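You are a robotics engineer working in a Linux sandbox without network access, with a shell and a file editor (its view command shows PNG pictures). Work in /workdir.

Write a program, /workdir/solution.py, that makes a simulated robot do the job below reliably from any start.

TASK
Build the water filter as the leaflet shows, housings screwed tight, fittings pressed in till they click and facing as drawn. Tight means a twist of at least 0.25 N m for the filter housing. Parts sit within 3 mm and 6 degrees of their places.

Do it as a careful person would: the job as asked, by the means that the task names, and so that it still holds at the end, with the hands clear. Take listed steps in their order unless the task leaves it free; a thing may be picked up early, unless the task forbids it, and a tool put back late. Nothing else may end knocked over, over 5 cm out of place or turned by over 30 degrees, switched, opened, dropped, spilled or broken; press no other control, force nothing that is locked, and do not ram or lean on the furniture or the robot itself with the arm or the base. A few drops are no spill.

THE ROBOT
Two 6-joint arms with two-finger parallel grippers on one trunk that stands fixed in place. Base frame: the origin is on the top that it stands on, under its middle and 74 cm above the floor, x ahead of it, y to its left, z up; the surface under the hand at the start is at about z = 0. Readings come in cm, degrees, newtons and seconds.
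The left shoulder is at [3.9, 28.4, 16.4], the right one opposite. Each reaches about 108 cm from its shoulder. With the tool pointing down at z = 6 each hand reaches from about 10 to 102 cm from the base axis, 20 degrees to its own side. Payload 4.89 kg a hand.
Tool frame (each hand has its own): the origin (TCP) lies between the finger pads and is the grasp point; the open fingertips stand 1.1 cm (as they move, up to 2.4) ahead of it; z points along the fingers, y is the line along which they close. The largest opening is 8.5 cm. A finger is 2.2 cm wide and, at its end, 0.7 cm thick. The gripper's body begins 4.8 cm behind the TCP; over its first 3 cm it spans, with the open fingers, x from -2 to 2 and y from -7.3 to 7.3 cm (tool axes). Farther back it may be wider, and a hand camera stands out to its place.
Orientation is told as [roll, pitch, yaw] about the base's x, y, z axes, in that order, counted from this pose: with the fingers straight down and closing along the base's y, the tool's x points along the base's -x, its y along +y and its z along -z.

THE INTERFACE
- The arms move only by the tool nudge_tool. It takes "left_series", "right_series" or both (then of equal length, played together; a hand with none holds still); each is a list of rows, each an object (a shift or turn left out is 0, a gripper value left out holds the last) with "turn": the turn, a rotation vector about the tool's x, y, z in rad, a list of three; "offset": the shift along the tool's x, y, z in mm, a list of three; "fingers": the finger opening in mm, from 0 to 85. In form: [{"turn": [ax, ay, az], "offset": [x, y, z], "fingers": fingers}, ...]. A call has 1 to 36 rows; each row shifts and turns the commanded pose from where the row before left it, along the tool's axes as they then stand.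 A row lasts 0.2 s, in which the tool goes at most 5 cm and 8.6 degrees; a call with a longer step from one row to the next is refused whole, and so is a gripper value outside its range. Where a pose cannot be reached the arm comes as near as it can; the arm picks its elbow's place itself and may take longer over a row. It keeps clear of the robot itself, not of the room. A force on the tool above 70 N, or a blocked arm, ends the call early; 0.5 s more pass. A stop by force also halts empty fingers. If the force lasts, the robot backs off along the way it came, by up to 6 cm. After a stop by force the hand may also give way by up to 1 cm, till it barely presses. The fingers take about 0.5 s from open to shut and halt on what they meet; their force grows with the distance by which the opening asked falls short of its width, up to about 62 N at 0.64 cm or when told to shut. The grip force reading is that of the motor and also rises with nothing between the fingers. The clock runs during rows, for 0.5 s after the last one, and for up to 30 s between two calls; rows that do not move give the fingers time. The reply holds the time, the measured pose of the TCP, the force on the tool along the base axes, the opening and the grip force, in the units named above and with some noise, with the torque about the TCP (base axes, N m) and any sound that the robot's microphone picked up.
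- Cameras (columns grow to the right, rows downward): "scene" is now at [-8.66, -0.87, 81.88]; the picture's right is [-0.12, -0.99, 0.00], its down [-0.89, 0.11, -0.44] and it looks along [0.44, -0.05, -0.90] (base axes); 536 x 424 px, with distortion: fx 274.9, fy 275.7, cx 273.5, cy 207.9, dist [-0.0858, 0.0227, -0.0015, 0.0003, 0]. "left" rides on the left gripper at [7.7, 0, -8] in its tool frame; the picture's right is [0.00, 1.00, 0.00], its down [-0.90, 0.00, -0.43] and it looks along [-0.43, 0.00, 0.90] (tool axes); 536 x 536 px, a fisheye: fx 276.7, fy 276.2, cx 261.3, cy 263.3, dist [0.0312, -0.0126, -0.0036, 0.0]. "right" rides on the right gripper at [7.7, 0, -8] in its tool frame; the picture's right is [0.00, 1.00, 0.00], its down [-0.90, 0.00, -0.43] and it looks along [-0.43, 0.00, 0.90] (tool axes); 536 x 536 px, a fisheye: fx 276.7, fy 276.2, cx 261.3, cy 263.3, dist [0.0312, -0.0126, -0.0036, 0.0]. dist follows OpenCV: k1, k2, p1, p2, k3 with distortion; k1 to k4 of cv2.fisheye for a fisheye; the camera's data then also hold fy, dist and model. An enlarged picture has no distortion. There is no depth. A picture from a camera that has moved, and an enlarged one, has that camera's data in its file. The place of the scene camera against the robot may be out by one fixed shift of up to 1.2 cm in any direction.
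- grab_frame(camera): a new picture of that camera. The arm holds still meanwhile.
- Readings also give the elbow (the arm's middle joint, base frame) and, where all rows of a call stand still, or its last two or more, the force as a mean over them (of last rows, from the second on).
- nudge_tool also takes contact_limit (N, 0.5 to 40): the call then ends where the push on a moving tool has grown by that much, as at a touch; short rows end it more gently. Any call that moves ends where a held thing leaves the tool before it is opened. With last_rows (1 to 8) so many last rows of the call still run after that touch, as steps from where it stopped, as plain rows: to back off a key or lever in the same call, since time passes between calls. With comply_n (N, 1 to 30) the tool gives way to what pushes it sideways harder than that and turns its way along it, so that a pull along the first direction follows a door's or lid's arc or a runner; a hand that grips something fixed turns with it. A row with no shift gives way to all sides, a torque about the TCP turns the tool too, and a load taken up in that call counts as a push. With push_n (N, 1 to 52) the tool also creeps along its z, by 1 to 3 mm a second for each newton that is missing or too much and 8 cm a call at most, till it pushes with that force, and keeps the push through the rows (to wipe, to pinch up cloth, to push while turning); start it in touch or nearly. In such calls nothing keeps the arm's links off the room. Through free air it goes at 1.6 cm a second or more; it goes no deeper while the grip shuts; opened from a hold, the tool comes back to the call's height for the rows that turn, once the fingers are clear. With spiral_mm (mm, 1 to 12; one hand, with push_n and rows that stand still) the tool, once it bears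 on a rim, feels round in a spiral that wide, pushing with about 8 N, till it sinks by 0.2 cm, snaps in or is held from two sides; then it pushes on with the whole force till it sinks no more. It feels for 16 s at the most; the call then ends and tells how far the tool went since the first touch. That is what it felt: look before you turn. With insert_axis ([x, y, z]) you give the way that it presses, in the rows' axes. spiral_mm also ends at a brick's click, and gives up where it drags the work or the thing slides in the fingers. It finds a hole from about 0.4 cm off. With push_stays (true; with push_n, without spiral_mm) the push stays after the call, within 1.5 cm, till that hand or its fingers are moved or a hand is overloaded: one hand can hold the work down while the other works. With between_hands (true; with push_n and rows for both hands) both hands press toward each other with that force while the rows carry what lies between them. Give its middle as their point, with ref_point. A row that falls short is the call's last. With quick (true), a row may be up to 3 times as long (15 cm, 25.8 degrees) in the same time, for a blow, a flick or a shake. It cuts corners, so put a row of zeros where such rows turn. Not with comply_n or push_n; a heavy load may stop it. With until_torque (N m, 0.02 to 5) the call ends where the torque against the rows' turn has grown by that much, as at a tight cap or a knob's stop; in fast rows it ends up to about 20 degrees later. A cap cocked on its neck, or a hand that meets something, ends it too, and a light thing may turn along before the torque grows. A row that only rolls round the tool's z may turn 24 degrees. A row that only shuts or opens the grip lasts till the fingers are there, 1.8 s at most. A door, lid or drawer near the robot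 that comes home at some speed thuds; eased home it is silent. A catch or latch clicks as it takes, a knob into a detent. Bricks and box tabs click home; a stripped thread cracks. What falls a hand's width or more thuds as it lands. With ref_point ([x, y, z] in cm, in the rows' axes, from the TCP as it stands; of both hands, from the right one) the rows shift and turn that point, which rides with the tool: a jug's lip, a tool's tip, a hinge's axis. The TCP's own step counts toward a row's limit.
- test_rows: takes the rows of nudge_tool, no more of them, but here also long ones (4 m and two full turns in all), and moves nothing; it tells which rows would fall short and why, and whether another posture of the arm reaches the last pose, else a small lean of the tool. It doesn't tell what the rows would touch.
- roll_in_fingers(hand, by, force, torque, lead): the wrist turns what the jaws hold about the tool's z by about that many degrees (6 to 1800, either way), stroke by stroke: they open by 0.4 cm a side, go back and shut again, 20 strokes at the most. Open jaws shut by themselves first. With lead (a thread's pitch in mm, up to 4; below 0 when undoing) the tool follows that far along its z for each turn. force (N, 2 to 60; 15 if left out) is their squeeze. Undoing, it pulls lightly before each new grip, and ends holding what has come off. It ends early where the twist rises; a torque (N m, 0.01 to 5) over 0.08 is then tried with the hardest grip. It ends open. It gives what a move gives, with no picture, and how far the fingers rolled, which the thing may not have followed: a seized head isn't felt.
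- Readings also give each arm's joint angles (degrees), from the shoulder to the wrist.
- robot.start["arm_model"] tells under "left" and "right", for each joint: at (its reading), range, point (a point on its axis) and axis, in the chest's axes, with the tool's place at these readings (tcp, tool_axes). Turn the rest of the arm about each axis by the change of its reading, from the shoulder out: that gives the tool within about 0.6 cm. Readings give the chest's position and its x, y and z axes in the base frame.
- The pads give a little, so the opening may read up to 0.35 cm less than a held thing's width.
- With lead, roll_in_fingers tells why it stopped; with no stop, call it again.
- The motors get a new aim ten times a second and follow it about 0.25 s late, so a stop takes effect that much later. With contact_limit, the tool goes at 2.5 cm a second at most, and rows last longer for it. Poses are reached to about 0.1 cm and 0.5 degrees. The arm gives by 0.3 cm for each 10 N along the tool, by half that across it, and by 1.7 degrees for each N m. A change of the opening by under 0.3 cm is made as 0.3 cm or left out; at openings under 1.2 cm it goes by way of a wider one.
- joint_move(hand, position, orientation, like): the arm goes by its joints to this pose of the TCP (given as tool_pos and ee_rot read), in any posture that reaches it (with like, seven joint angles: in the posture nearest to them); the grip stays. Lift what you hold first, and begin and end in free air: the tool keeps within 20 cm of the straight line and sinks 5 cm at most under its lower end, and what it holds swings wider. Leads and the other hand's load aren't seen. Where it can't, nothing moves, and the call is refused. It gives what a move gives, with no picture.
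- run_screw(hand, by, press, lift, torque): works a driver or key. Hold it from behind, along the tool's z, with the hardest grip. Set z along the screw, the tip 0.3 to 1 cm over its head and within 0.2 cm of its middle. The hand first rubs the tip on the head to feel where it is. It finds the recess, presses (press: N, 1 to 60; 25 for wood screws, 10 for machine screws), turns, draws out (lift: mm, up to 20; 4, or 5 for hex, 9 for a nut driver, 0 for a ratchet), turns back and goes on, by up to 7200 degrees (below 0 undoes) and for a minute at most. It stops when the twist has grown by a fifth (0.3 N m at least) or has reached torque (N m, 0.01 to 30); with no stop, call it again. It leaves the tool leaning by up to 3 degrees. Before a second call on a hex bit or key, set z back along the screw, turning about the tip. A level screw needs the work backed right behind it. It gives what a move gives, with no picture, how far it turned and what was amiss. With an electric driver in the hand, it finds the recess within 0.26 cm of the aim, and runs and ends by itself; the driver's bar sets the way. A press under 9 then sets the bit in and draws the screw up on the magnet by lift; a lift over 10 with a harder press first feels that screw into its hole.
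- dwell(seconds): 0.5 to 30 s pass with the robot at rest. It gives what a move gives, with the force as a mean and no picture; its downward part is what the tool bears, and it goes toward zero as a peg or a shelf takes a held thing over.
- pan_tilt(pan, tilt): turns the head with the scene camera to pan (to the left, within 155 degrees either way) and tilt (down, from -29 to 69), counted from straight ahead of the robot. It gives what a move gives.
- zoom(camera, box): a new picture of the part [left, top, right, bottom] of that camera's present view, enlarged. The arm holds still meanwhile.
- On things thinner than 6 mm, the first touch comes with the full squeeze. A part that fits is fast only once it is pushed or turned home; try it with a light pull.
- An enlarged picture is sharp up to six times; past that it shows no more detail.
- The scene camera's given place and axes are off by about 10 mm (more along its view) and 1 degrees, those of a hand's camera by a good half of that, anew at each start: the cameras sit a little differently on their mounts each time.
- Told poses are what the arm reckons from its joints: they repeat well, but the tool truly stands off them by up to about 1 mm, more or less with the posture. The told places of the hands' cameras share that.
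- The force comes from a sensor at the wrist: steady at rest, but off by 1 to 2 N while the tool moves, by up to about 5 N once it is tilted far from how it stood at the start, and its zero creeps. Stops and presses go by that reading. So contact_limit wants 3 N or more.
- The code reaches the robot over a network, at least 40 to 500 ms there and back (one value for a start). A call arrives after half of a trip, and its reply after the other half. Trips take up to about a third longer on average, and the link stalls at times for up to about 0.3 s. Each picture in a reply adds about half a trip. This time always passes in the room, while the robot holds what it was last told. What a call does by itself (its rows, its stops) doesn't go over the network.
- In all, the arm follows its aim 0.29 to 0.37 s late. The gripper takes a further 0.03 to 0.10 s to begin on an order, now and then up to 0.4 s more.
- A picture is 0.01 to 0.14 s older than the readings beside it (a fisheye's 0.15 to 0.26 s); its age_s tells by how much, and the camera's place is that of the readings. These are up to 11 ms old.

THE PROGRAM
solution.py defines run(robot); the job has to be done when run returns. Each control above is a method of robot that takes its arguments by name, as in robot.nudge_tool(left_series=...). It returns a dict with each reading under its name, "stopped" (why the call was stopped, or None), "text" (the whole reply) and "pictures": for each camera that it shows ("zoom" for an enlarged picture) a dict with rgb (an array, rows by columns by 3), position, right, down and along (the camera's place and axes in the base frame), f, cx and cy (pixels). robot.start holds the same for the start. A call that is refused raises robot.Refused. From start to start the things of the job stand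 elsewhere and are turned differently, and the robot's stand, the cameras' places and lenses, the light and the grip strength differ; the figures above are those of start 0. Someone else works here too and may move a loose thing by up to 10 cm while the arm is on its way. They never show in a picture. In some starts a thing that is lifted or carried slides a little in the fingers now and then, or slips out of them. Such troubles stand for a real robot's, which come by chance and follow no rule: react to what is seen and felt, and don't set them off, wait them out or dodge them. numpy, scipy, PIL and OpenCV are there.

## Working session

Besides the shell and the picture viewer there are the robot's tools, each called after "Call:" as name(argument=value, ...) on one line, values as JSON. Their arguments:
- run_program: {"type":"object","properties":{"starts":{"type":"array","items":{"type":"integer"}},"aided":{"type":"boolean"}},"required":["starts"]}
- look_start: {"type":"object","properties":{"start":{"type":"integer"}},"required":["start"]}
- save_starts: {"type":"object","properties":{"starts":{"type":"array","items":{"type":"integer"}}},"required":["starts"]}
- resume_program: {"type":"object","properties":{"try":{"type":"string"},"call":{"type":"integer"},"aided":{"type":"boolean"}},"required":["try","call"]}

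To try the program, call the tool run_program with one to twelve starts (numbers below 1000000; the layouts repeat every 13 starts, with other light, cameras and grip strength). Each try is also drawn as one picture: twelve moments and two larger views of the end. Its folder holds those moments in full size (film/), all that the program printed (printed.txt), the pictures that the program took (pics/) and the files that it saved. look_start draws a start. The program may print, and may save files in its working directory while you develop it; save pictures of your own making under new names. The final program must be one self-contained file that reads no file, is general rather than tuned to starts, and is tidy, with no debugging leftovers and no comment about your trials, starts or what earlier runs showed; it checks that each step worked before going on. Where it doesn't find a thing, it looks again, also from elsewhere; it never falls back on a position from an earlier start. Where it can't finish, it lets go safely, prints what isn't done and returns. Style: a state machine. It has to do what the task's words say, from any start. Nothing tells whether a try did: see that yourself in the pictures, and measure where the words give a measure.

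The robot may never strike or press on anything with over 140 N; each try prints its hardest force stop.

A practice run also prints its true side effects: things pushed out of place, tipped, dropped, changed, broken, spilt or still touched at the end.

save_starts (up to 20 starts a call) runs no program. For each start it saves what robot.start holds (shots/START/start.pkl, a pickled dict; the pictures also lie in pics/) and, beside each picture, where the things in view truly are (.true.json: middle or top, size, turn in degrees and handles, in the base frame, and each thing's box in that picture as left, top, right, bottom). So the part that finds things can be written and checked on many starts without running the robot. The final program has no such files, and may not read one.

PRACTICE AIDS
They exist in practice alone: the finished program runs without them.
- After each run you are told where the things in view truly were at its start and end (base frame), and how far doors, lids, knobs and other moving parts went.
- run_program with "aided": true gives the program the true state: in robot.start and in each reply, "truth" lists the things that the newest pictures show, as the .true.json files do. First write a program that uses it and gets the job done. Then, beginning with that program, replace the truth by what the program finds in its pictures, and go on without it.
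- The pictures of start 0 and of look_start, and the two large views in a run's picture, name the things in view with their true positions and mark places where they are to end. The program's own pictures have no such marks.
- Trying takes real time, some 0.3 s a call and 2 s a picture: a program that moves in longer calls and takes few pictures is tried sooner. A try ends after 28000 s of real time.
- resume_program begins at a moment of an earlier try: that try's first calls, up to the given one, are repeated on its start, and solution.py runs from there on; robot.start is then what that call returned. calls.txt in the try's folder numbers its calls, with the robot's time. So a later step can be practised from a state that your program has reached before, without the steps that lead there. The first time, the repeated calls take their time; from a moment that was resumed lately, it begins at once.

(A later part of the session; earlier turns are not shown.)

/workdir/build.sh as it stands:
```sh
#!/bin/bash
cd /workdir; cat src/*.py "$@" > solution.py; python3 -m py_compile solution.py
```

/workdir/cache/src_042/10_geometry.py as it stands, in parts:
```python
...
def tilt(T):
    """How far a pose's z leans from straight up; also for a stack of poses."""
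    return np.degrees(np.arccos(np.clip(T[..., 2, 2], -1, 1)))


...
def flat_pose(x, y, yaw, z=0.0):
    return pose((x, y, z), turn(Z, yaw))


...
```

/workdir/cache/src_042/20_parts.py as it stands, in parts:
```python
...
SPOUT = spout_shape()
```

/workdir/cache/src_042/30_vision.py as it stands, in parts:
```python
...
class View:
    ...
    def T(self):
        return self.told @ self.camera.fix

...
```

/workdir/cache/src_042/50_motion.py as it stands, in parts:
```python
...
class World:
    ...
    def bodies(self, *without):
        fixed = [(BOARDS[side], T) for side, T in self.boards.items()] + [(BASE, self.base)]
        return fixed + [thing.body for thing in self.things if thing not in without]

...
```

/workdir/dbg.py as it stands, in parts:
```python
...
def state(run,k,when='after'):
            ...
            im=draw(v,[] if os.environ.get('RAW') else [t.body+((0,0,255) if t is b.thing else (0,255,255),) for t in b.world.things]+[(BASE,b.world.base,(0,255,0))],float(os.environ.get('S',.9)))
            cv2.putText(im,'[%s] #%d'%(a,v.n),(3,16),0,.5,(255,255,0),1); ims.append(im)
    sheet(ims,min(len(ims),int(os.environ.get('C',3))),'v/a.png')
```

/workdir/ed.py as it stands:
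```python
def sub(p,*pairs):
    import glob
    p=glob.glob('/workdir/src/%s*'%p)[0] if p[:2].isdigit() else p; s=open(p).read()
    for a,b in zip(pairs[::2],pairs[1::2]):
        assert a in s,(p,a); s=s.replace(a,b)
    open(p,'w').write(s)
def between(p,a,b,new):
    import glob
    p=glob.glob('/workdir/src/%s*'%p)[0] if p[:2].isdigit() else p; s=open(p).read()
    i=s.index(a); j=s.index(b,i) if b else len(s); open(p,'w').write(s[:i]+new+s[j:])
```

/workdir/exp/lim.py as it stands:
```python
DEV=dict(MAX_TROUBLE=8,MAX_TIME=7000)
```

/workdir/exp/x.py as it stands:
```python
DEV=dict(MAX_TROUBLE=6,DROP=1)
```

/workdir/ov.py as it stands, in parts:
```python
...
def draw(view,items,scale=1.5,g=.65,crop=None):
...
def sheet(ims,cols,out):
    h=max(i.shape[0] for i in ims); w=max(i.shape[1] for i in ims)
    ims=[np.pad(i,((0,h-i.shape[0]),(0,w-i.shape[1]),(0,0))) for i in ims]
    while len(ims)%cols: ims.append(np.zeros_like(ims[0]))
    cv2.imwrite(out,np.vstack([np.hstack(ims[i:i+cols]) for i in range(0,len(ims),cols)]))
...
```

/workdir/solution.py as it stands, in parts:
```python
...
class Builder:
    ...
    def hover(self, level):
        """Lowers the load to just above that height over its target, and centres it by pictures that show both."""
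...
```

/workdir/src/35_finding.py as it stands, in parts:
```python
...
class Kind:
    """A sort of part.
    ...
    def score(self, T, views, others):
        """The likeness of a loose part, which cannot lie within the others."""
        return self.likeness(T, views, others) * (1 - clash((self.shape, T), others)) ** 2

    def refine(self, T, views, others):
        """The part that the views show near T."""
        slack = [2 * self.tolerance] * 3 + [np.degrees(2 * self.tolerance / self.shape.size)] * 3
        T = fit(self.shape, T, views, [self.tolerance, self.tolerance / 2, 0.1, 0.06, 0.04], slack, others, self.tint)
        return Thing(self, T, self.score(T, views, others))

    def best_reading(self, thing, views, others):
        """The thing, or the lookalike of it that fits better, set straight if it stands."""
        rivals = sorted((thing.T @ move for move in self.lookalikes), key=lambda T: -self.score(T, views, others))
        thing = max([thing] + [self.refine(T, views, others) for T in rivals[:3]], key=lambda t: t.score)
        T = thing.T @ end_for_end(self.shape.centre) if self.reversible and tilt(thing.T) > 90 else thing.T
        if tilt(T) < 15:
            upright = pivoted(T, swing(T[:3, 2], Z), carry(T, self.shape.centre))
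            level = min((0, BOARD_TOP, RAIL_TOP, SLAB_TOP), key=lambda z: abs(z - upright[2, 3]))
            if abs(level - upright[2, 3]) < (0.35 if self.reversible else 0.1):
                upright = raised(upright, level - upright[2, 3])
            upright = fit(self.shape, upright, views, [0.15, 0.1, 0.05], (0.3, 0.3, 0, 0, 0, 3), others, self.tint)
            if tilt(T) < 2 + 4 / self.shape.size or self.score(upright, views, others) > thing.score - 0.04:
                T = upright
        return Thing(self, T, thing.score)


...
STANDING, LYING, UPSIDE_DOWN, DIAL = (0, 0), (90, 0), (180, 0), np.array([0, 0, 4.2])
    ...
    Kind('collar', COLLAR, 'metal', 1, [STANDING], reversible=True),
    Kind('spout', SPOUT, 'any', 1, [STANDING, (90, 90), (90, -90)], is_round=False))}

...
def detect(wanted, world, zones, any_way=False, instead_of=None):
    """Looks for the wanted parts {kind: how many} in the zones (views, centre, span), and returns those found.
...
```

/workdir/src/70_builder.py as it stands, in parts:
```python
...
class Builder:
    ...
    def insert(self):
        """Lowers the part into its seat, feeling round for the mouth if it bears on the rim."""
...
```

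View /workdir/v/a.png

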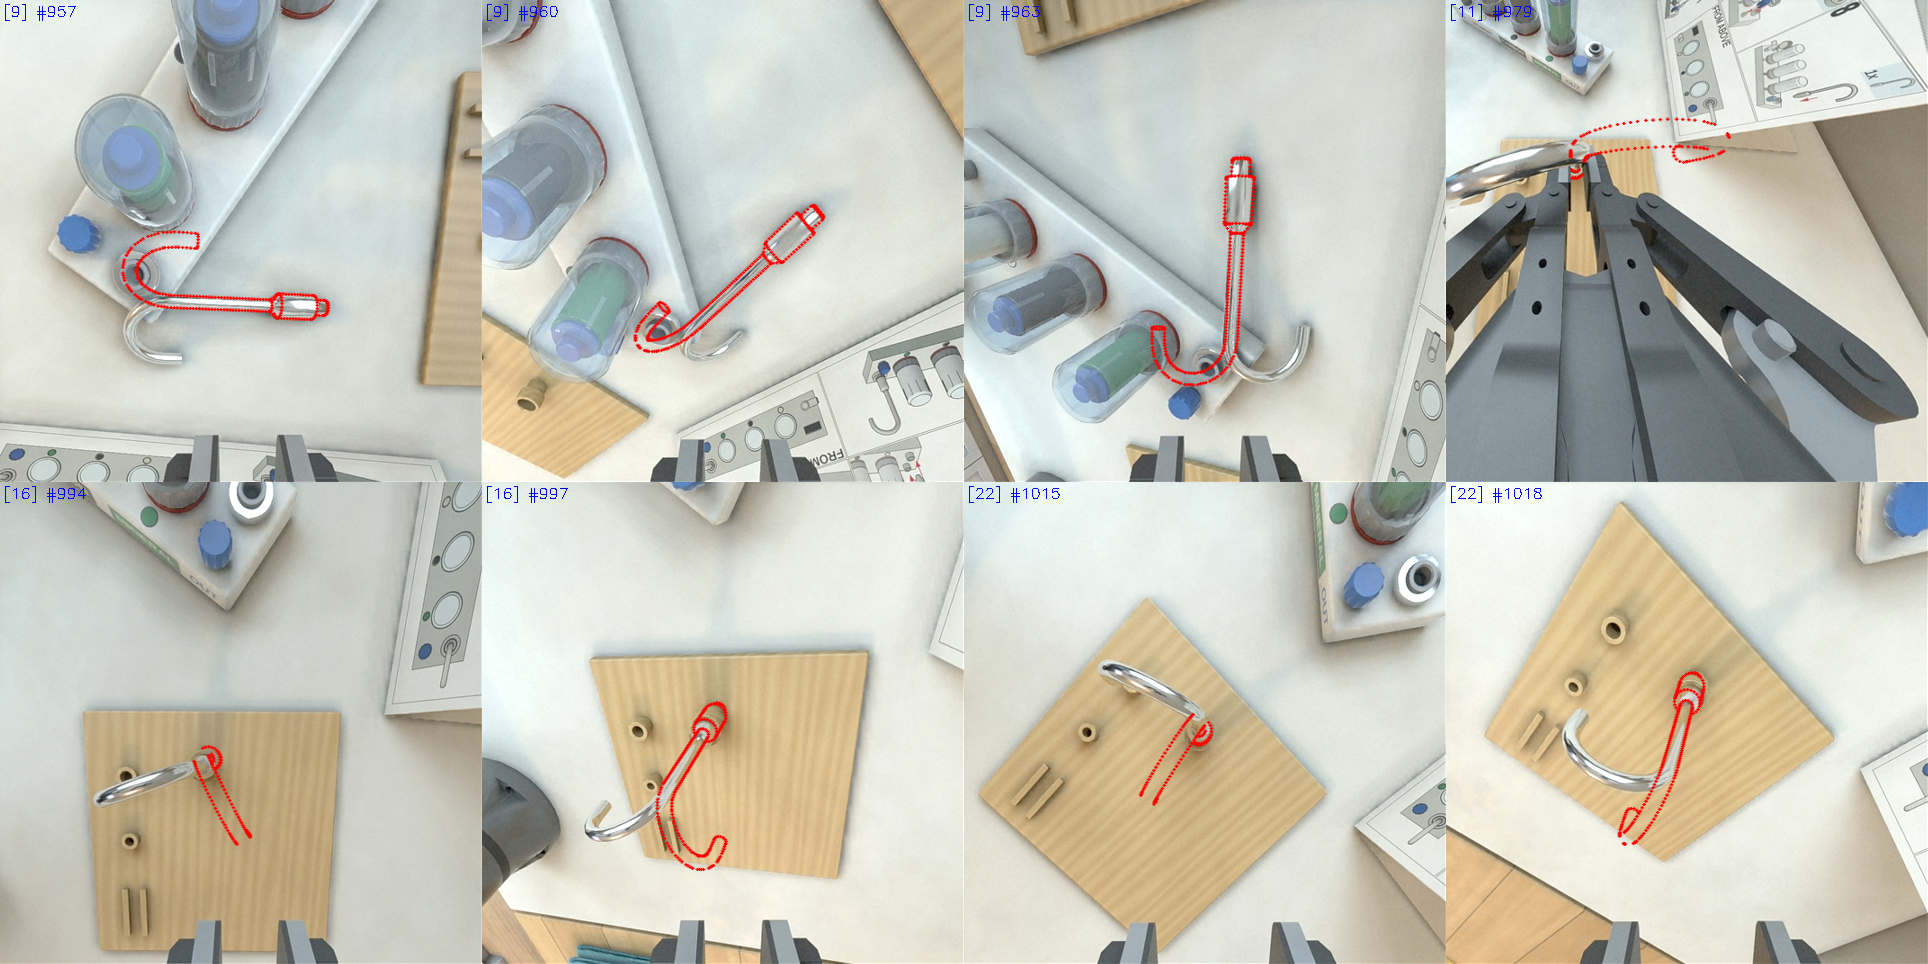

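```bash
cd /workdir; cat > /tmp/e.py <<'E'
import sys; sys.path.insert(0,'/workdir')
from ed import *
sub('35', "    Kind('spout', SPOUT, 'any', 1, [STANDING, (90, 90), (90, -90)], is_round=False))}", """    Kind('spout', SPOUT, 'any', 1, [STANDING, (90, 90), (90, -90)], is_round=False,
         lookalikes=[flat_pose(0, 0, a) for a in range(12, 350, 6)]))}""")
E
python3 /tmp/e.py; ./build.sh exp/dev.py exp/x.py; head -5 ov.py; cat > t63.py <<'E'
from dbg import *
import time
for run,ks in (('046_start119',(9,16,22,28)),('042_start119',(190,204,217,221,225,231,237)),('042_start115',(192,)),('042_start121',(201,))):
  for k in ks:
    b,V=state(run,k,'before'); t=b.thing; t0=time.time()
    f=detect({t.kind:1},b.world,[(V,t.centre,2)],False,t)
    a=state(run,k)[0].thing
    print(run,k,['%.2f %s t%.0f y%.0f'%(x.score,x.T[:3,3].round(2),tilt(x.T),np.degrees(np.arctan2(x.T[1,0],x.T[0,0]))) for x in f+[a]],'%.1fs'%(time.time()-t0))
E
python3 t63.py
```

```text
# offline helpers: load the program's modules, draw overlays
import glob,pickle,time,json,os,sys
for _f in sorted(glob.glob('/workdir/src/*.py')): exec(compile(open(_f).read(),_f,'exec'))
def draw(view,items,scale=1.5,g=.65,crop=None):
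    im=view.rgb[...,::-1]; im=(255*np.clip(im/np.percentile(im,99.7),0,1)**g).astype(np.uint8)
046_start119 9 ['0.74 [43.3   6.85  0.57] t75 y-13', '0.60 [43.3   6.83  0.58] t77 y164'] 3.3s
046_start119 16 ['0.61 [ 37.01 -28.15   0.74] t0 y-148', '0.53 [ 37.08 -28.01   1.11] t0 y-63'] 2.2s
046_start119 22 ['0.74 [ 36.26 -28.78   1.3 ] t0 y-162', '0.52 [ 36.32 -28.71   1.  ] t0 y-80'] 2.1s
046_start119 28 ['0.63 [ 37.01 -29.31   1.16] t0 y179', '0.57 [ 37.33 -29.51   1.13] t0 y-169'] 2.2s
042_start119 190 ['0.78 [ 36.51 -28.48   1.  ] t0 y-90', '0.78 [ 36.51 -28.48   1.  ] t0 y-90'] 2.1s
042_start119 204 ['0.68 [40.1   4.78  1.2 ] t92 y30', '0.68 [40.1   4.78  1.2 ] t92 y30'] 3.4s
042_start119 217 ['0.67 [45.74 -2.39  1.79] t96 y15', '0.66 [45.58 -2.49  2.36] t98 y17'] 3.4s
042_start119 221 ['0.58 [45.82 -2.36  2.25] t97 y18', '0.69 [46.4  -2.11  1.23] t92 y21'] 3.4s
042_start119 225 ['0.77 [46.75 -1.84  1.1 ] t93 y18', '0.77 [46.75 -1.84  1.1 ] t93 y18'] 3.5s
042_start119 231 ['0.77 [42.67  1.06  1.12] t93 y35', '0.73 [42.69  1.01  1.13] t93 y35'] 3.4s
042_start119 237 ['0.81 [40.86  3.7   1.11] t93 y39', '0.81 [40.86  3.7   1.11] t93 y39'] 3.6s
042_start115 192 ['0.78 [ 31.59 -23.79   1.21] t0 y-94', '0.77 [ 31.59 -23.79   1.21] t0 y-94'] 2.3s
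042_start121 201 ['0.80 [ 36.53 -28.68   1.42] t0 y-90', '0.79 [ 36.54 -28.67   1.43] t0 y-90'] 2.2s
```

```bash
cd /workdir; cat > /tmp/e.py <<'E'
import sys; sys.path.insert(0,'/workdir')
from ed import *
sub('35', '''        rivals = sorted((thing.T @ move for move in self.lookalikes), key=lambda T: -self.score(T, views, others))
        thing = max([thing] + [self.refine(T, views, others) for T in rivals[:3]], key=lambda t: t.score)
''', '''        rivals = sorted((thing.T @ move for move in self.lookalikes), key=lambda T: -self.score(T, views, others))
        best = max([thing] + [self.refine(T, views, others) for T in rivals[:3]], key=lambda t: t.score)
        if best.score > thing.score + 0.03:
            return self.best_reading(best, views, others)
        thing = best
''', "range(12, 350, 6)", "range(0, 360, 6)")
E
python3 /tmp/e.py; python3 t63.py | head -5; cat > t62.py <<'E'
from dbg import *
ims=[]
run='046_start119'
for k in (16,28):
    b,V=state(run,k,'before'); t=b.thing
    f=detect({t.kind:1},b.world,[(V,t.centre,2)],False,t)[0]
    g=t.kind.refine(f.T,V,b.world.bodies(t)); print(g.score,tilt(g.T),g.T[:3,3])
    for v in V[:2]:
        im=draw(v,[(SPOUT,f.T,(0,0,255))],0.9); cv2.putText(im,'[%s] #%d'%(k,v.n),(3,16),0,.5,(255,0,0),1); ims.append(im)
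sheet(ims,4,'v/a.png')
E
python3 t62.py
```

```text
046_start119 9 ['0.74 [43.27  6.87  0.7 ] t76 y-12', '0.60 [43.3   6.83  0.58] t77 y164'] 4.5s
046_start119 16 ['0.75 [ 36.72 -28.52   1.54] t0 y-161', '0.53 [ 37.08 -28.01   1.11] t0 y-63'] 5.0s
046_start119 22 ['0.74 [ 36.26 -28.78   1.3 ] t0 y-162', '0.52 [ 36.32 -28.71   1.  ] t0 y-80'] 3.4s
046_start119 28 ['0.71 [ 36.92 -29.25   1.99] t0 y-163', '0.57 [ 37.33 -29.51   1.13] t0 y-169'] 5.4s
042_start119 190 ['0.78 [ 36.51 -28.48   1.  ] t0 y-90', '0.78 [ 36.51 -28.48   1.  ] t0 y-90'] 2.5s
0.8021594893701651 0.7750313598495226 [ 36.7   -28.684   1.449]
0.7299479453148017 0.45957752832104765 [ 36.882 -29.305   1.928]
```

View /workdir/v/a.png

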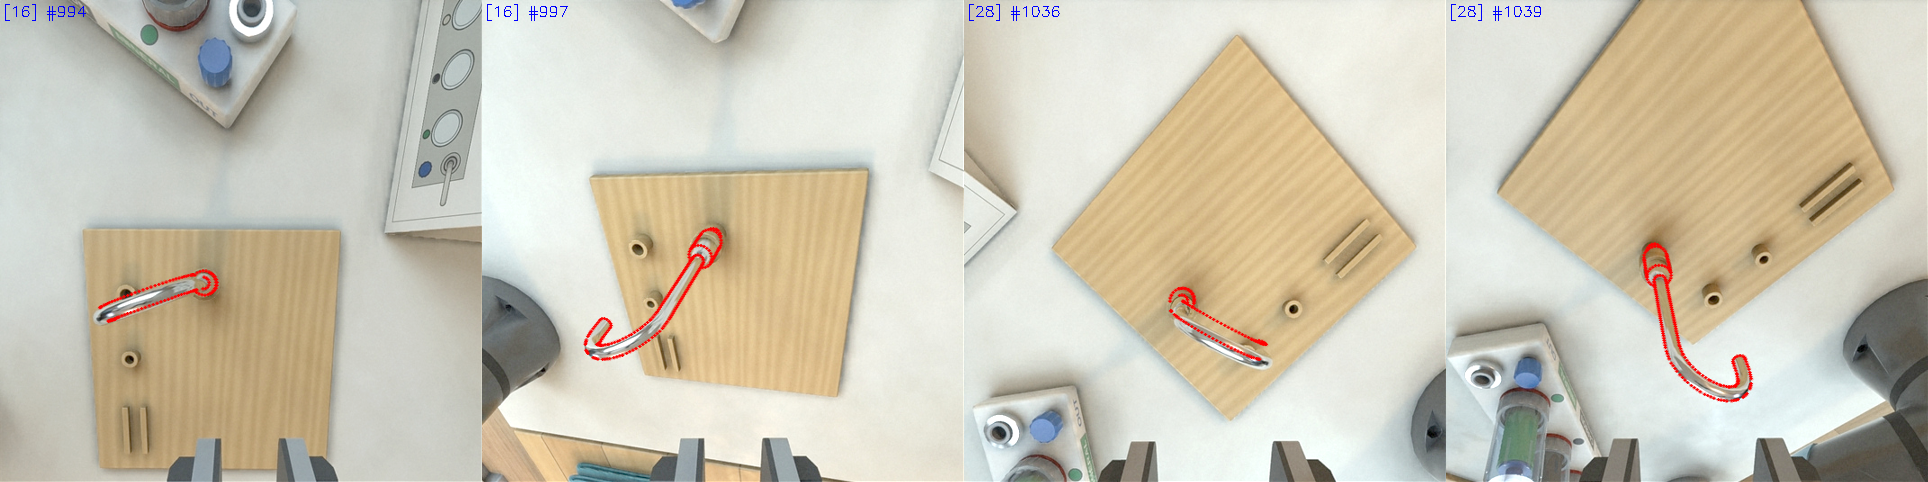

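```bash
cd /workdir; echo "DEV=dict(MAX_TROUBLE=12,MAX_TIME=7000)" > exp/lim.py; ./build.sh exp/dev.py exp/lim.py; python3 -m pyflakes solution.py 2>/dev/null | head
```

```text
(no output)
```

Call:
run_program(starts=[130,131,132,133,134,135,136,137,138,139,140,142], aided=true)

```text
start 130: the program ran to its end; ended at 2049 s after 1052 calls; force stops 0; side effects: none; picture: runs/047_start130/film.png
truly, at the start (base frame, cm): water filter base middle [28.4, -3.1, 2.5], turned 160.0 degrees; red gasket middle [29.2, 36.3, 2.1], turned -90.0 degrees; white filter cartridge middle [44.5, 31.3, 5.3], turned 170.0 degrees; blue cartridge plug middle [50.1, 38.8, 1.4], turned 22.0 degrees; red gasket middle [29.2, 28.5, 2.1], turned -90.0 degrees; black filter cartridge middle [35.3, 30.7, 5.3], turned -177.0 degrees; blue cartridge plug middle [36.7, 24.6, 2.2], turned -139.0 degrees; red gasket middle [29.2, 20.7, 2.1], turned -90.0 degrees; green filter cartridge middle [39.7, 36.6, 5.3], turned 101.0 degrees; blue cartridge plug middle [39.3, 18.1, 2.2], turned -30.0 degrees; spout collar middle [29.2, -43.0, 2.3], turned -90.0 degrees; filter housing middle [44.8, -27.1, 6.0], turned -90.0 degrees; filter housing middle [44.8, -35.5, 6.0], turned -90.0 degrees; filter housing middle [46.2, -45.3, 3.7], turned 91.0 degrees; inlet elbow middle [35.5, -22.5, 1.4], turned 94.0 degrees; pressure gauge middle [31.1, -27.9, 1.9], turned 57.0 degrees
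truly, at the end (base frame, cm): water filter base middle [28.4, -3.2, 2.5], turned 159.0 degrees; red gasket middle [20.4, -0.2, 3.5], turned -97.0 degrees; white filter cartridge middle [36.3, -6.1, 7.5], turned 164.0 degrees; blue cartridge plug middle [28.3, -3.2, 12.1], turned 7.0 degrees; red gasket middle [28.5, -3.2, 3.4], turned -95.0 degrees; black filter cartridge middle [28.3, -3.1, 7.5], turned -168.0 degrees; blue cartridge plug middle [20.5, -0.1, 12.1], turned -145.0 degrees; red gasket middle [36.4, -6.2, 3.4], turned -96.0 degrees; green filter cartridge middle [20.4, -0.1, 7.5], turned 95.0 degrees; blue cartridge plug middle [36.4, -6.2, 12.1], turned -37.0 degrees; spout collar middle [14.3, 0.0, 3.7], turned 24.0 degrees; filter housing middle [36.3, -6.2, 8.7], turned -100.0 degrees; filter housing middle [28.4, -3.2, 8.7], turned -101.0 degrees; filter housing middle [20.4, -0.2, 8.7], turned 62.0 degrees; inlet elbow middle [43.6, -6.4, 5.5], turned 158.0 degrees; pressure gauge middle [40.9, -10.5, 6.4], turned 159.0 degrees
The filter is built.
END todo 0 troubles 1 real 3485

start 131: the program ran to its end; ended at 1719 s after 1073 calls; force stops 0; side effects: none; picture: runs/047_start131/film.png
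truly, at the start (base frame, cm): water filter base middle [31.8, -1.1, 2.5], turned -142.0 degrees; red gasket middle [29.2, 36.3, 2.1], turned -90.0 degrees; white filter cartridge middle [44.5, 28.5, 5.3], turned -90.0 degrees; blue cartridge plug middle [36.8, 36.3, 2.4], turned -90.0 degrees; red gasket middle [29.2, 28.5, 2.1], turned -90.0 degrees; black filter cartridge middle [44.8, 23.1, 5.3], turned -48.0 degrees; blue cartridge plug middle [50.9, 32.5, 1.2], turned -146.0 degrees; red gasket middle [29.2, 20.7, 2.1], turned -90.0 degrees; green filter cartridge middle [42.3, 37.7, 5.3], turned 35.0 degrees; blue cartridge plug middle [36.8, 20.7, 2.4], turned -90.0 degrees; spout collar middle [29.1, -42.5, 2.3], turned -83.0 degrees; filter housing middle [43.5, -27.3, 3.7], turned -108.0 degrees; filter housing middle [41.4, -35.7, 3.7], turned -172.0 degrees; filter housing middle [48.6, -45.2, 3.6], turned -83.0 degrees; inlet elbow middle [48.2, -33.9, 1.9], turned 75.0 degrees; pressure gauge middle [31.1, -37.6, 1.9], turned -127.0 degrees
truly, at the end (base frame, cm): water filter base middle [31.8, -1.1, 2.5], turned -142.0 degrees; red gasket middle [25.1, -6.5, 3.4], turned -96.0 degrees; white filter cartridge middle [38.4, 4.1, 7.5], turned -97.0 degrees; blue cartridge plug middle [31.8, -1.2, 12.1], turned -113.0 degrees; red gasket middle [38.5, 4.0, 3.4], turned -95.0 degrees; black filter cartridge middle [31.8, -1.2, 7.5], turned -52.0 degrees; blue cartridge plug middle [25.0, -6.4, 12.1], turned -142.0 degrees; red gasket middle [31.9, -1.2, 3.4], turned -97.0 degrees; green filter cartridge middle [25.0, -6.3, 7.5], turned 30.0 degrees; blue cartridge plug middle [38.5, 4.1, 12.1], turned -88.0 degrees; spout collar middle [21.7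, -11.5, 3.7], turned -76.0 degrees; filter housing middle [25.1, -6.4, 8.7], turned -162.0 degrees; filter housing middle [31.8, -1.1, 8.7], turned -133.0 degrees; filter housing middle [38.5, 4.1, 8.7], turned 33.0 degrees; inlet elbow middle [42.4, 10.2, 5.5], turned -142.0 degrees; pressure gauge middle [44.5, 5.8, 6.4], turned -141.0 degrees
The filter is built.
END todo 0 troubles 0 real 3251

start 132: the program ran to its end; ended at 1494 s after 926 calls; force stops 0; side effects: none; picture: runs/047_start132/film.png
truly, at the start (base frame, cm): water filter base middle [28.1, -1.3, 2.5], turned -36.0 degrees; red gasket middle [30.5, 35.8, 2.1], turned -91.0 degrees; white filter cartridge middle [49.0, 25.1, 5.3], turned -40.0 degrees; blue cartridge plug middle [43.2, 36.5, 2.2], turned -176.0 degrees; red gasket middle [30.4, 28.0, 2.1], turned -91.0 degrees; black filter cartridge middle [41.7, 17.8, 5.3], turned -171.0 degrees; blue cartridge plug middle [42.7, 25.2, 2.2], turned 14.0 degrees; red gasket middle [30.3, 20.2, 2.1], turned -91.0 degrees; green filter cartridge middle [36.7, 45.3, 1.6], turned -3.0 degrees; blue cartridge plug middle [48.5, 36.3, 2.2], turned -61.0 degrees; spout collar middle [29.2, -43.0, 2.3], turned -90.0 degrees; filter housing middle [47.1, -24.6, 3.7], turned -111.0 degrees; filter housing middle [46.7, -36.3, 3.7], turned 126.0 degrees; filter housing middle [49.2, -44.7, 3.7], turned 6.0 degrees; inlet elbow middle [29.2, -28.4, 3.5], turned -90.0 degrees; pressure gauge middle [30.3, -37.1, 1.9], turned 82.0 degrees
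truly, at the end (base frame, cm): water filter base middle [27.7, -1.3, 2.5], turned -37.0 degrees; red gasket middle [21.0, 3.7, 3.5], turned -98.0 degrees; white filter cartridge middle [20.9, 3.8, 7.5], turned -46.0 degrees; blue cartridge plug middle [34.5, -6.4, 12.1], turned 163.0 degrees; red gasket middle [27.8, -1.3, 3.4], turned -99.0 degrees; black filter cartridge middle [27.6, -1.3, 7.5], turned -177.0 degrees; blue cartridge plug middle [20.9, 3.8, 12.1], turned 17.0 degrees; red gasket middle [34.6, -6.4, 3.4], turned -97.0 degrees; green filter cartridge middle [34.5, -6.4, 7.5], turned -6.0 degrees; blue cartridge plug middle [27.6, -1.3, 12.1], turned -61.0 degrees; spout collar middle [40.4, -8.3, 3.7], turned -172.0 degrees; filter housing middle [34.5, -6.4, 8.7], turned 3.0 degrees; filter housing middle [20.9, 3.8, 8.7], turned -151.0 degrees; filter housing middle [27.7, -1.3, 8.7], turned 3.0 degrees; inlet elbow middle [14.0, 6.0, 5.5], turned -38.0 degrees; pressure gauge middle [17.7, 9.2, 6.4], turned -36.0 degrees
The filter is built.
END todo 0 troubles 0 real 2914

start 133: the program ran to its end; ended at 1622 s after 1005 calls; force stops 0; side effects: none; picture: runs/047_start133/film.png
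truly, at the start (base frame, cm): water filter base middle [25.4, -2.2, 2.5], turned -146.0 degrees; red gasket middle [29.2, 34.5, 2.1], turned -88.0 degrees; white filter cartridge middle [47.2, 27.8, 5.3], turned 47.0 degrees; blue cartridge plug middle [40.4, 32.8, 2.2], turned 16.0 degrees; red gasket middle [29.5, 26.7, 2.1], turned -88.0 degrees; black filter cartridge middle [43.9, 21.2, 5.3], turned 6.0 degrees; blue cartridge plug middle [37.1, 26.9, 2.4], turned -88.0 degrees; red gasket middle [29.8, 18.9, 2.1], turned -88.0 degrees; green filter cartridge middle [46.3, 44.9, 1.7], turned 0.0 degrees; blue cartridge plug middle [37.3, 20.9, 2.2], turned 179.0 degrees; spout collar middle [29.5, -40.9, 2.3], turned -93.0 degrees; filter housing middle [45.4, -24.2, 3.7], turned 169.0 degrees; filter housing middle [45.5, -34.4, 6.0], turned -93.0 degrees; filter housing middle [46.6, -46.2, 3.7], turned -71.0 degrees; inlet elbow middle [32.1, -26.6, 1.9], turned 89.0 degrees; pressure gauge middle [29.9, -33.4, 4.4], turned -93.0 degrees
truly, at the end (base frame, cm): water filter base middle [25.1, -2.2, 2.5], turned -146.0 degrees; red gasket middle [18.1, -6.9, 3.4], turned -84.0 degrees; white filter cartridge middle [32.2, 2.5, 7.5], turned 174.0 degrees; blue cartridge plug middle [25.2, -2.1, 12.1], turned 20.0 degrees; red gasket middle [25.2, -2.2, 3.4], turned -82.0 degrees; black filter cartridge middle [25.2, -2.2, 7.5], turned 9.0 degrees; blue cartridge plug middle [32.2, 2.5, 12.1], turned -85.0 degrees; red gasket middle [32.3, 2.5, 3.4], turned -85.0 degrees; green filter cartridge middle [18.1, -6.9, 7.5], turned 49.0 degrees; blue cartridge plug middle [18.1, -6.9, 12.1], turned 179.0 degrees; spout collar middle [14.3, -11.9, 3.7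], turned -103.0 degrees; filter housing middle [18.1, -6.9, 8.7], turned -92.0 degrees; filter housing middle [32.2, 2.5, 8.7], turned -94.0 degrees; filter housing middle [25.1, -2.2, 8.7], turned 48.0 degrees; inlet elbow middle [36.6, 8.3, 5.5], turned -147.0 degrees; pressure gauge middle [38.4, 3.7, 6.4], turned -146.0 degrees
The filter is built.
END todo 0 troubles 2 real 3158

start 134: the program ran to its end; ended at 1786 s after 1030 calls; force stops 0; side effects: none; picture: runs/047_start134/film.png
truly, at the start (base frame, cm): water filter base middle [25.6, -7.5, 2.5], turned -11.0 degrees; red gasket middle [29.2, 36.3, 2.1], turned -90.0 degrees; white filter cartridge middle [47.2, 26.3, 5.3], turned 104.0 degrees; blue cartridge plug middle [36.5, 26.6, 2.2], turned -73.0 degrees; red gasket middle [29.2, 28.5, 2.1], turned -90.0 degrees; black filter cartridge middle [41.7, 46.7, 1.6], turned -90.0 degrees; blue cartridge plug middle [45.1, 20.7, 2.2], turned -7.0 degrees; red gasket middle [29.2, 20.7, 2.1], turned -90.0 degrees; green filter cartridge middle [40.7, 34.0, 5.3], turned -43.0 degrees; blue cartridge plug middle [41.5, 28.2, 2.2], turned 1.0 degrees; spout collar middle [29.2, -43.0, 2.3], turned -90.0 degrees; filter housing middle [43.4, -18.9, 2.7], turned 124.0 degrees; filter housing middle [50.1, -35.0, 3.5], turned 0.0 degrees; filter housing middle [48.0, -42.9, 3.7], turned 53.0 degrees; inlet elbow middle [31.1, -26.5, 1.9], turned -143.0 degrees; pressure gauge middle [35.8, -46.7, 1.9], turned -47.0 degrees
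truly, at the end (base frame, cm): water filter base middle [25.6, -7.5, 2.5], turned -11.0 degrees; red gasket middle [25.6, -7.5, 3.4], turned -100.0 degrees; white filter cartridge middle [17.2, -5.8, 7.5], turned 101.0 degrees; blue cartridge plug middle [33.9, -9.2, 12.1], turned -69.0 degrees; red gasket middle [34.0, -9.2, 3.4], turned 171.0 degrees; black filter cartridge middle [25.5, -7.5, 7.5], turned -92.0 degrees; blue cartridge plug middle [25.5, -7.5, 12.1], turned -13.0 degrees; red gasket middle [17.2, -5.9, 3.5], turned -87.0 degrees; green filter cartridge middle [33.9, -9.1, 7.5], turned -39.0 degrees; blue cartridge plug middle [17.3, -5.9, 12.1], turned 9.0 degrees; spout collar middle [39.9, -8.4, 3.7], turned -146.0 degrees; filter housing middle [17.2, -5.9, 8.7], turned 120.0 degrees; filter housing middle [33.9, -9.2, 8.7], turned -1.0 degrees; filter housing middle [25.6, -7.5, 8.7], turned -49.0 degrees; inlet elbow middle [10.1, -6.9, 5.5], turned -11.0 degrees; pressure gauge middle [12.0, -2.4, 6.4], turned -11.0 degrees
The filter is built.
END todo 0 troubles 2 real 3262

start 135: the program ran to its end; ended at 1760 s after 989 calls; force stops 0; side effects: none; picture: runs/047_start135/film.png
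truly, at the start (base frame, cm): water filter base middle [32.2, -5.8, 2.5], turned -160.0 degrees; red gasket middle [29.1, 34.4, 2.1], turned -85.0 degrees; white filter cartridge middle [45.9, 24.8, 5.3], turned -49.0 degrees; blue cartridge plug middle [36.7, 35.1, 2.4], turned -85.0 degrees; red gasket middle [29.7, 26.7, 2.1], turned -85.0 degrees; black filter cartridge middle [45.5, 16.5, 5.3], turned -109.0 degrees; blue cartridge plug middle [43.5, 36.8, 2.2], turned -84.0 degrees; red gasket middle [30.4, 18.9, 2.1], turned -85.0 degrees; green filter cartridge middle [48.6, 36.6, 5.3], turned 84.0 degrees; blue cartridge plug middle [37.9, 19.5, 2.4], turned -85.0 degrees; spout collar middle [29.8, -42.5, 2.3], turned -93.0 degrees; filter housing middle [46.1, -27.3, 6.0], turned -93.0 degrees; filter housing middle [48.4, -35.4, 3.7], turned 42.0 degrees; filter housing middle [44.2, -45.9, 3.7], turned 92.0 degrees; inlet elbow middle [32.2, -27.7, 1.9], turned 96.0 degrees; pressure gauge middle [32.6, -35.4, 1.9], turned -8.0 degrees
truly, at the end (base frame, cm): water filter base middle [32.0, -5.7, 2.5], turned -160.0 degrees; red gasket middle [24.1, -8.6, 3.4], turned -81.0 degrees; white filter cartridge middle [40.0, -2.9, 7.5], turned -45.0 degrees; blue cartridge plug middle [40.0, -2.9, 12.1], turned -101.0 degrees; red gasket middle [32.1, -5.8, 3.4], turned -82.0 degrees; black filter cartridge middle [32.1, -5.7, 7.5], turned -103.0 degrees; blue cartridge plug middle [24.1, -8.6, 12.1], turned -65.0 degrees; red gasket middle [40.1, -2.9, 3.4], turned -80.0 degrees; green filter cartridge middle [24.0, -8.6, 7.5], turned 89.0 degrees; blue cartridge plug middle [32.1, -5.7, 12.1], turned -104.0 degrees; spout collar middle [19.3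, -12.4, 3.7], turned 63.0 degrees; filter housing middle [40.0, -2.9, 8.7], turned -93.0 degrees; filter housing middle [32.0, -5.7, 8.7], turned -75.0 degrees; filter housing middle [24.0, -8.6, 8.7], turned -92.0 degrees; inlet elbow middle [45.7, 1.7, 5.5], turned -160.0 degrees; pressure gauge middle [46.3, -3.2, 6.4], turned -160.0 degrees
The filter is built.
END todo 0 troubles 0 real 3226

start 136: the program ran to its end; ended at 2062 s after 1076 calls; force stops 0; side effects: none; picture: runs/047_start136/film.png
truly, at the start (base frame, cm): water filter base middle [25.2, -6.2, 2.5], turned 161.0 degrees; red gasket middle [25.2, 36.7, 2.1], turned -89.0 degrees; white filter cartridge middle [39.3, 28.0, 5.3], turned 20.0 degrees; blue cartridge plug middle [34.4, 40.5, 2.2], turned 94.0 degrees; red gasket middle [25.4, 28.9, 2.1], turned -89.0 degrees; black filter cartridge middle [38.3, 21.4, 5.3], turned -119.0 degrees; blue cartridge plug middle [33.0, 29.1, 2.4], turned -89.0 degrees; red gasket middle [25.5, 21.1, 2.1], turned -89.0 degrees; green filter cartridge middle [33.7, 34.3, 5.3], turned 78.0 degrees; blue cartridge plug middle [32.2, 24.2, 2.2], turned -77.0 degrees; spout collar middle [24.2, -43.0, 2.3], turned -90.0 degrees; filter housing middle [32.7, -45.4, 3.7], turned -32.0 degrees; filter housing middle [38.0, -27.0, 3.7], turned 129.0 degrees; filter housing middle [43.2, -43.3, 3.7], turned 172.0 degrees; inlet elbow middle [39.5, -34.3, 1.9], turned -47.0 degrees; pressure gauge middle [27.0, -26.9, 1.9], turned 174.0 degrees
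truly, at the end (base frame, cm): water filter base middle [25.1, -6.3, 2.5], turned 161.0 degrees; red gasket middle [17.2, -3.6, 3.5], turned -92.0 degrees; white filter cartridge middle [33.2, -9.0, 7.5], turned 16.0 degrees; blue cartridge plug middle [33.1, -9.0, 12.1], turned 92.0 degrees; red gasket middle [25.2, -6.3, 3.4], turned -93.0 degrees; black filter cartridge middle [25.1, -6.3, 7.5], turned -124.0 degrees; blue cartridge plug middle [25.1, -6.3, 12.1], turned -84.0 degrees; red gasket middle [33.2, -9.1, 3.4], turned -93.0 degrees; green filter cartridge middle [17.1, -3.5, 7.5], turned 86.0 degrees; blue cartridge plug middle [17.1, -3.5, 12.1], turned -74.0 degrees; spout collar middle [10.9, -3.5, 3.7], turned -139.0 degrees; filter housing middle [17.1, -3.5, 8.7], turned 82.0 degrees; filter housing middle [33.2, -9.1, 8.7], turned -114.0 degrees; filter housing middle [25.1, -6.3, 8.7], turned 65.0 degrees; inlet elbow middle [40.4, -9.0, 5.5], turned 161.0 degrees; pressure gauge middle [37.9, -13.2, 6.4], turned 161.0 degrees
The filter is built.
END todo 0 troubles 2 real 3655

start 137: the program ran to its end; ended at 1809 s after 1103 calls; force stops 0; side effects: none; picture: runs/047_start137/film.png
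truly, at the start (base frame, cm): water filter base middle [25.7, -0.1, 2.5], turned -179.0 degrees; red gasket middle [29.2, 36.3, 2.1], turned -90.0 degrees; white filter cartridge middle [43.9, 16.6, 5.3], turned -32.0 degrees; blue cartridge plug middle [38.7, 30.3, 2.2], turned -80.0 degrees; red gasket middle [29.2, 28.5, 2.1], turned -90.0 degrees; black filter cartridge middle [45.5, 23.0, 5.3], turned 46.0 degrees; blue cartridge plug middle [50.1, 40.0, 1.2], turned -160.0 degrees; red gasket middle [29.2, 20.7, 2.1], turned -90.0 degrees; green filter cartridge middle [46.9, 29.5, 5.3], turned -104.0 degrees; blue cartridge plug middle [35.6, 14.1, 1.2], turned 159.0 degrees; spout collar middle [29.5, -43.3, 2.3], turned -89.0 degrees; filter housing middle [46.4, -25.8, 3.7], turned -82.0 degrees; filter housing middle [45.0, -35.5, 6.0], turned -89.0 degrees; filter housing middle [48.4, -43.5, 3.7], turned 59.0 degrees; inlet elbow middle [29.5, -27.5, 1.9], turned 110.0 degrees; pressure gauge middle [40.0, -37.9, 1.9], turned -88.0 degrees
truly, at the end (base frame, cm): water filter base middle [25.7, -0.1, 2.5], turned -179.0 degrees; red gasket middle [17.2, -0.3, 3.4], turned -90.0 degrees; white filter cartridge middle [34.1, 0.1, 7.5], turned -32.0 degrees; blue cartridge plug middle [34.1, 0.0, 12.1], turned -83.0 degrees; red gasket middle [25.8, -0.2, 3.4], turned -89.0 degrees; black filter cartridge middle [25.6, -0.1, 7.5], turned 62.0 degrees; blue cartridge plug middle [25.7, -0.1, 12.1], turned -160.0 degrees; red gasket middle [34.3, 0.0, 3.4], turned -91.0 degrees; green filter cartridge middle [17.2, -0.3, 7.5], turned -103.0 degrees; blue cartridge plug middle [17.2, -0.3, 12.1], turned 120.0 degrees; spout collar middle [11.4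, -2.4, 3.7], turned -134.0 degrees; filter housing middle [17.2, -0.3, 8.7], turned 85.0 degrees; filter housing middle [34.2, 0.0, 8.7], turned -78.0 degrees; filter housing middle [25.7, -0.1, 8.7], turned 99.0 degrees; inlet elbow middle [41.0, 2.6, 5.5], turned -179.0 degrees; pressure gauge middle [40.0, -2.3, 6.4], turned -179.0 degrees
The filter is built.
END todo 0 troubles 2 real 3286

start 138: the program ran to its end; ended at 2313 s after 1160 calls; force stops 1, the hardest at 81 N; side effects: none; picture: runs/047_start138/film.png
truly, at the start (base frame, cm): water filter base middle [31.3, 5.3, 2.5], turned 19.0 degrees; red gasket middle [29.9, 45.6, 2.1], turned -88.0 degrees; white filter cartridge middle [49.2, 48.5, 5.3], turned 2.0 degrees; blue cartridge plug middle [37.2, 47.7, 2.2], turned -133.0 degrees; red gasket middle [30.2, 37.9, 2.1], turned -88.0 degrees; black filter cartridge middle [47.4, 20.8, 1.7], turned 3.0 degrees; blue cartridge plug middle [36.9, 36.6, 2.2], turned -34.0 degrees; red gasket middle [30.6, 30.1, 2.1], turned -88.0 degrees; green filter cartridge middle [42.7, 43.2, 5.3], turned -169.0 degrees; blue cartridge plug middle [42.6, 35.2, 2.2], turned -84.0 degrees; spout collar middle [29.1, -33.0, 2.3], turned -87.0 degrees; filter housing middle [47.7, -2.7, 2.7], turned -132.0 degrees; filter housing middle [44.3, -24.6, 6.0], turned -87.0 degrees; filter housing middle [46.7, -36.2, 3.7], turned -96.0 degrees; inlet elbow middle [31.0, -17.3, 1.9], turned -64.0 degrees; pressure gauge middle [29.0, -22.8, 1.9], turned 68.0 degrees
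truly, at the end (base frame, cm): water filter base middle [31.2, 5.2, 2.5], turned 20.0 degrees; red gasket middle [39.2, 8.0, 3.4], turned -84.0 degrees; white filter cartridge middle [23.2, 2.4, 7.5], turned 11.0 degrees; blue cartridge plug middle [31.2, 5.2, 12.1], turned -127.0 degrees; red gasket middle [31.2, 5.1, 3.4], turned 39.0 degrees; black filter cartridge middle [31.2, 5.3, 7.5], turned -34.0 degrees; blue cartridge plug middle [39.2, 8.2, 12.1], turned 43.0 degrees; red gasket middle [23.2, 2.3, 3.5], turned -83.0 degrees; green filter cartridge middle [39.2, 8.1, 7.5], turned -161.0 degrees; blue cartridge plug middle [23.3, 2.4, 12.1], turned -65.0 degrees; spout collar middle [44.0, 11.9, 3.7], turned -98.0 degrees; filter housing middle [39.2, 8.1, 8.7], turned 179.0 degrees; filter housing middle [23.2, 2.4, 8.7], turned -86.0 degrees; filter housing middle [31.2, 5.2, 8.7], turned 30.0 degrees; inlet elbow middle [17.5, -2.2, 5.5], turned 20.0 degrees; pressure gauge middle [16.9, 2.7, 6.4], turned 20.0 degrees
The filter is built.
END todo 0 troubles 3 real 3825

start 139: the program ran to its end; ended at 1617 s after 944 calls; force stops 0; side effects: none; picture: runs/047_start139/film.png
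truly, at the start (base frame, cm): water filter base middle [26.2, -2.7, 2.5], turned -39.0 degrees; red gasket middle [29.2, 36.3, 2.1], turned -90.0 degrees; white filter cartridge middle [47.8, 27.6, 5.3], turned -91.0 degrees; blue cartridge plug middle [39.3, 30.7, 2.2], turned 174.0 degrees; red gasket middle [29.2, 28.5, 2.1], turned -90.0 degrees; black filter cartridge middle [43.1, 19.5, 5.3], turned -101.0 degrees; blue cartridge plug middle [36.8, 25.7, 2.2], turned -21.0 degrees; red gasket middle [29.2, 20.7, 2.1], turned -90.0 degrees; green filter cartridge middle [44.0, 40.2, 5.3], turned -168.0 degrees; blue cartridge plug middle [50.2, 34.5, 1.2], turned -28.0 degrees; spout collar middle [29.2, -43.0, 2.3], turned -90.0 degrees; filter housing middle [43.7, -25.1, 3.7], turned -14.0 degrees; filter housing middle [47.8, -33.4, 3.7], turned -173.0 degrees; filter housing middle [47.5, -44.2, 3.7], turned 29.0 degrees; inlet elbow middle [33.8, -23.0, 1.4], turned 111.0 degrees; pressure gauge middle [40.9, -44.5, 1.9], turned 8.0 degrees
truly, at the end (base frame, cm): water filter base middle [26.1, -2.8, 2.5], turned -39.0 degrees; red gasket middle [26.2, -2.9, 3.4], turned -85.0 degrees; white filter cartridge middle [19.4, 2.5, 7.5], turned -83.0 degrees; blue cartridge plug middle [19.4, 2.5, 12.1], turned -178.0 degrees; red gasket middle [19.6, 2.4, 3.4], turned -84.0 degrees; black filter cartridge middle [26.1, -2.8, 7.5], turned -84.0 degrees; blue cartridge plug middle [26.2, -2.8, 12.1], turned -23.0 degrees; red gasket middle [32.8, -8.3, 3.5], turned -84.0 degrees; green filter cartridge middle [32.7, -8.1, 7.5], turned -157.0 degrees; blue cartridge plug middle [32.8, -8.1, 12.1], turned -23.0 degrees; spout collar middle [38.5,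 -10.2, 3.7], turned -174.0 degrees; filter housing middle [26.1, -2.8, 8.7], turned 75.0 degrees; filter housing middle [32.8, -8.2, 8.7], turned -43.0 degrees; filter housing middle [19.5, 2.5, 8.7], turned 76.0 degrees; inlet elbow middle [12.6, 4.9, 5.5], turned -38.0 degrees; pressure gauge middle [16.5, 8.0, 6.4], turned -38.0 degrees
The filter is built.
END todo 0 troubles 0 real 3007

start 140: the program ran to its end; ended at 1695 s after 1004 calls; force stops 0; side effects: none; picture: runs/047_start140/film.png
truly, at the start (base frame, cm): water filter base middle [32.0, -1.6, 2.5], turned -20.0 degrees; red gasket middle [29.4, 33.2, 2.1], turned -90.0 degrees; white filter cartridge middle [44.7, 25.3, 5.3], turned -90.0 degrees; blue cartridge plug middle [39.7, 37.1, 2.2], turned -42.0 degrees; red gasket middle [29.4, 25.4, 2.1], turned -90.0 degrees; black filter cartridge middle [41.7, 7.0, 1.7], turned -177.0 degrees; blue cartridge plug middle [50.3, 28.2, 1.2], turned 92.0 degrees; red gasket middle [29.3, 17.6, 2.1], turned -90.0 degrees; green filter cartridge middle [38.4, 19.8, 5.3], turned -102.0 degrees; blue cartridge plug middle [50.4, 36.4, 1.2], turned -168.0 degrees; spout collar middle [32.4, -46.7, 2.3], turned -89.0 degrees; filter housing middle [44.3, -29.4, 3.7], turned -88.0 degrees; filter housing middle [47.8, -38.9, 6.0], turned -89.0 degrees; filter housing middle [53.9, -49.4, 3.4], turned 1.0 degrees; inlet elbow middle [35.4, -32.9, 1.9], turned -159.0 degrees; pressure gauge middle [33.0, -27.9, 1.9], turned 90.0 degrees
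truly, at the end (base frame, cm): water filter base middle [31.9, -1.7, 2.5], turned -20.0 degrees; red gasket middle [32.0, -1.7, 3.4], turned -95.0 degrees; white filter cartridge middle [23.9, 1.2, 7.5], turned -95.0 degrees; blue cartridge plug middle [23.9, 1.1, 12.1], turned -47.0 degrees; red gasket middle [24.0, 1.1, 3.4], turned -93.0 degrees; black filter cartridge middle [31.9, -1.7, 7.5], turned 117.0 degrees; blue cartridge plug middle [39.9, -4.6, 12.1], turned 84.0 degrees; red gasket middle [40.0, -4.6, 3.5], turned -94.0 degrees; green filter cartridge middle [39.9, -4.6, 7.5], turned -108.0 degrees; blue cartridge plug middle [31.9, -1.7, 12.1], turned -166.0 degrees; spout collar middle [46.1, -4.7, 3.7], turned 26.0 degrees; filter housing middle [31.9, -1.7, 8.7], turned -98.0 degrees; filter housing middle [23.9, 1.1, 8.7], turned -98.0 degrees; filter housing middle [39.9, -4.6, 8.7], turned -58.0 degrees; inlet elbow middle [16.7, 1.2, 5.5], turned -21.0 degrees; pressure gauge middle [19.3, 5.4, 6.4], turned -19.0 degrees
The filter is built.
END todo 0 troubles 0 real 3171

start 142: the program ran to its end; ended at 1593 s after 1003 calls; force stops 0; side effects: none; picture: runs/047_start142/film.png
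truly, at the start (base frame, cm): water filter base middle [29.3, 5.9, 2.5], turned -32.0 degrees; red gasket middle [29.2, 46.3, 2.1], turned -90.0 degrees; white filter cartridge middle [47.4, 40.9, 5.3], turned -21.0 degrees; blue cartridge plug middle [35.5, 40.7, 2.2], turned -157.0 degrees; red gasket middle [29.2, 38.5, 2.1], turned -90.0 degrees; black filter cartridge middle [39.6, 26.9, 5.3], turned -133.0 degrees; blue cartridge plug middle [41.7, 47.7, 2.2], turned 43.0 degrees; red gasket middle [29.2, 30.7, 2.1], turned -90.0 degrees; green filter cartridge middle [46.6, 27.5, 5.3], turned 12.0 degrees; blue cartridge plug middle [42.3, 41.8, 2.2], turned -92.0 degrees; spout collar middle [29.5, -34.7, 2.3], turned -90.0 degrees; filter housing middle [45.2, -18.9, 6.0], turned -90.0 degrees; filter housing middle [49.3, -28.7, 3.7], turned 10.0 degrees; filter housing middle [41.9, -37.1, 3.7], turned -114.0 degrees; inlet elbow middle [33.9, -12.4, 0.9], turned -58.0 degrees; pressure gauge middle [32.9, -20.0, 1.9], turned -20.0 degrees
truly, at the end (base frame, cm): water filter base middle [29.3, 5.8, 2.5], turned -31.0 degrees; red gasket middle [29.3, 5.7, 3.4], turned -86.0 degrees; white filter cartridge middle [21.9, 10.2, 7.5], turned -23.0 degrees; blue cartridge plug middle [22.0, 10.2, 12.1], turned -149.0 degrees; red gasket middle [36.6, 1.3, 3.4], turned -90.0 degrees; black filter cartridge middle [29.2, 5.8, 7.5], turned -136.0 degrees; blue cartridge plug middle [29.3, 5.8, 12.1], turned 46.0 degrees; red gasket middle [22.1, 10.1, 3.5], turned -92.0 degrees; green filter cartridge middle [36.5, 1.4, 7.5], turned 12.0 degrees; blue cartridge plug middle [36.5, 1.4, 12.1], turned -91.0 degrees; spout collar middle [42.5, 0.1, 3.7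], turned 14.0 degrees; filter housing middle [22.0, 10.2, 8.7], turned -96.0 degrees; filter housing middle [36.5, 1.4, 8.7], turned 67.0 degrees; filter housing middle [29.3, 5.8, 8.7], turned 142.0 degrees; inlet elbow middle [14.9, 11.6, 5.5], turned -31.0 degrees; pressure gauge middle [18.3, 15.2, 6.4], turned -32.0 degrees
The filter is built.
END todo 0 troubles 0 real 3058
```

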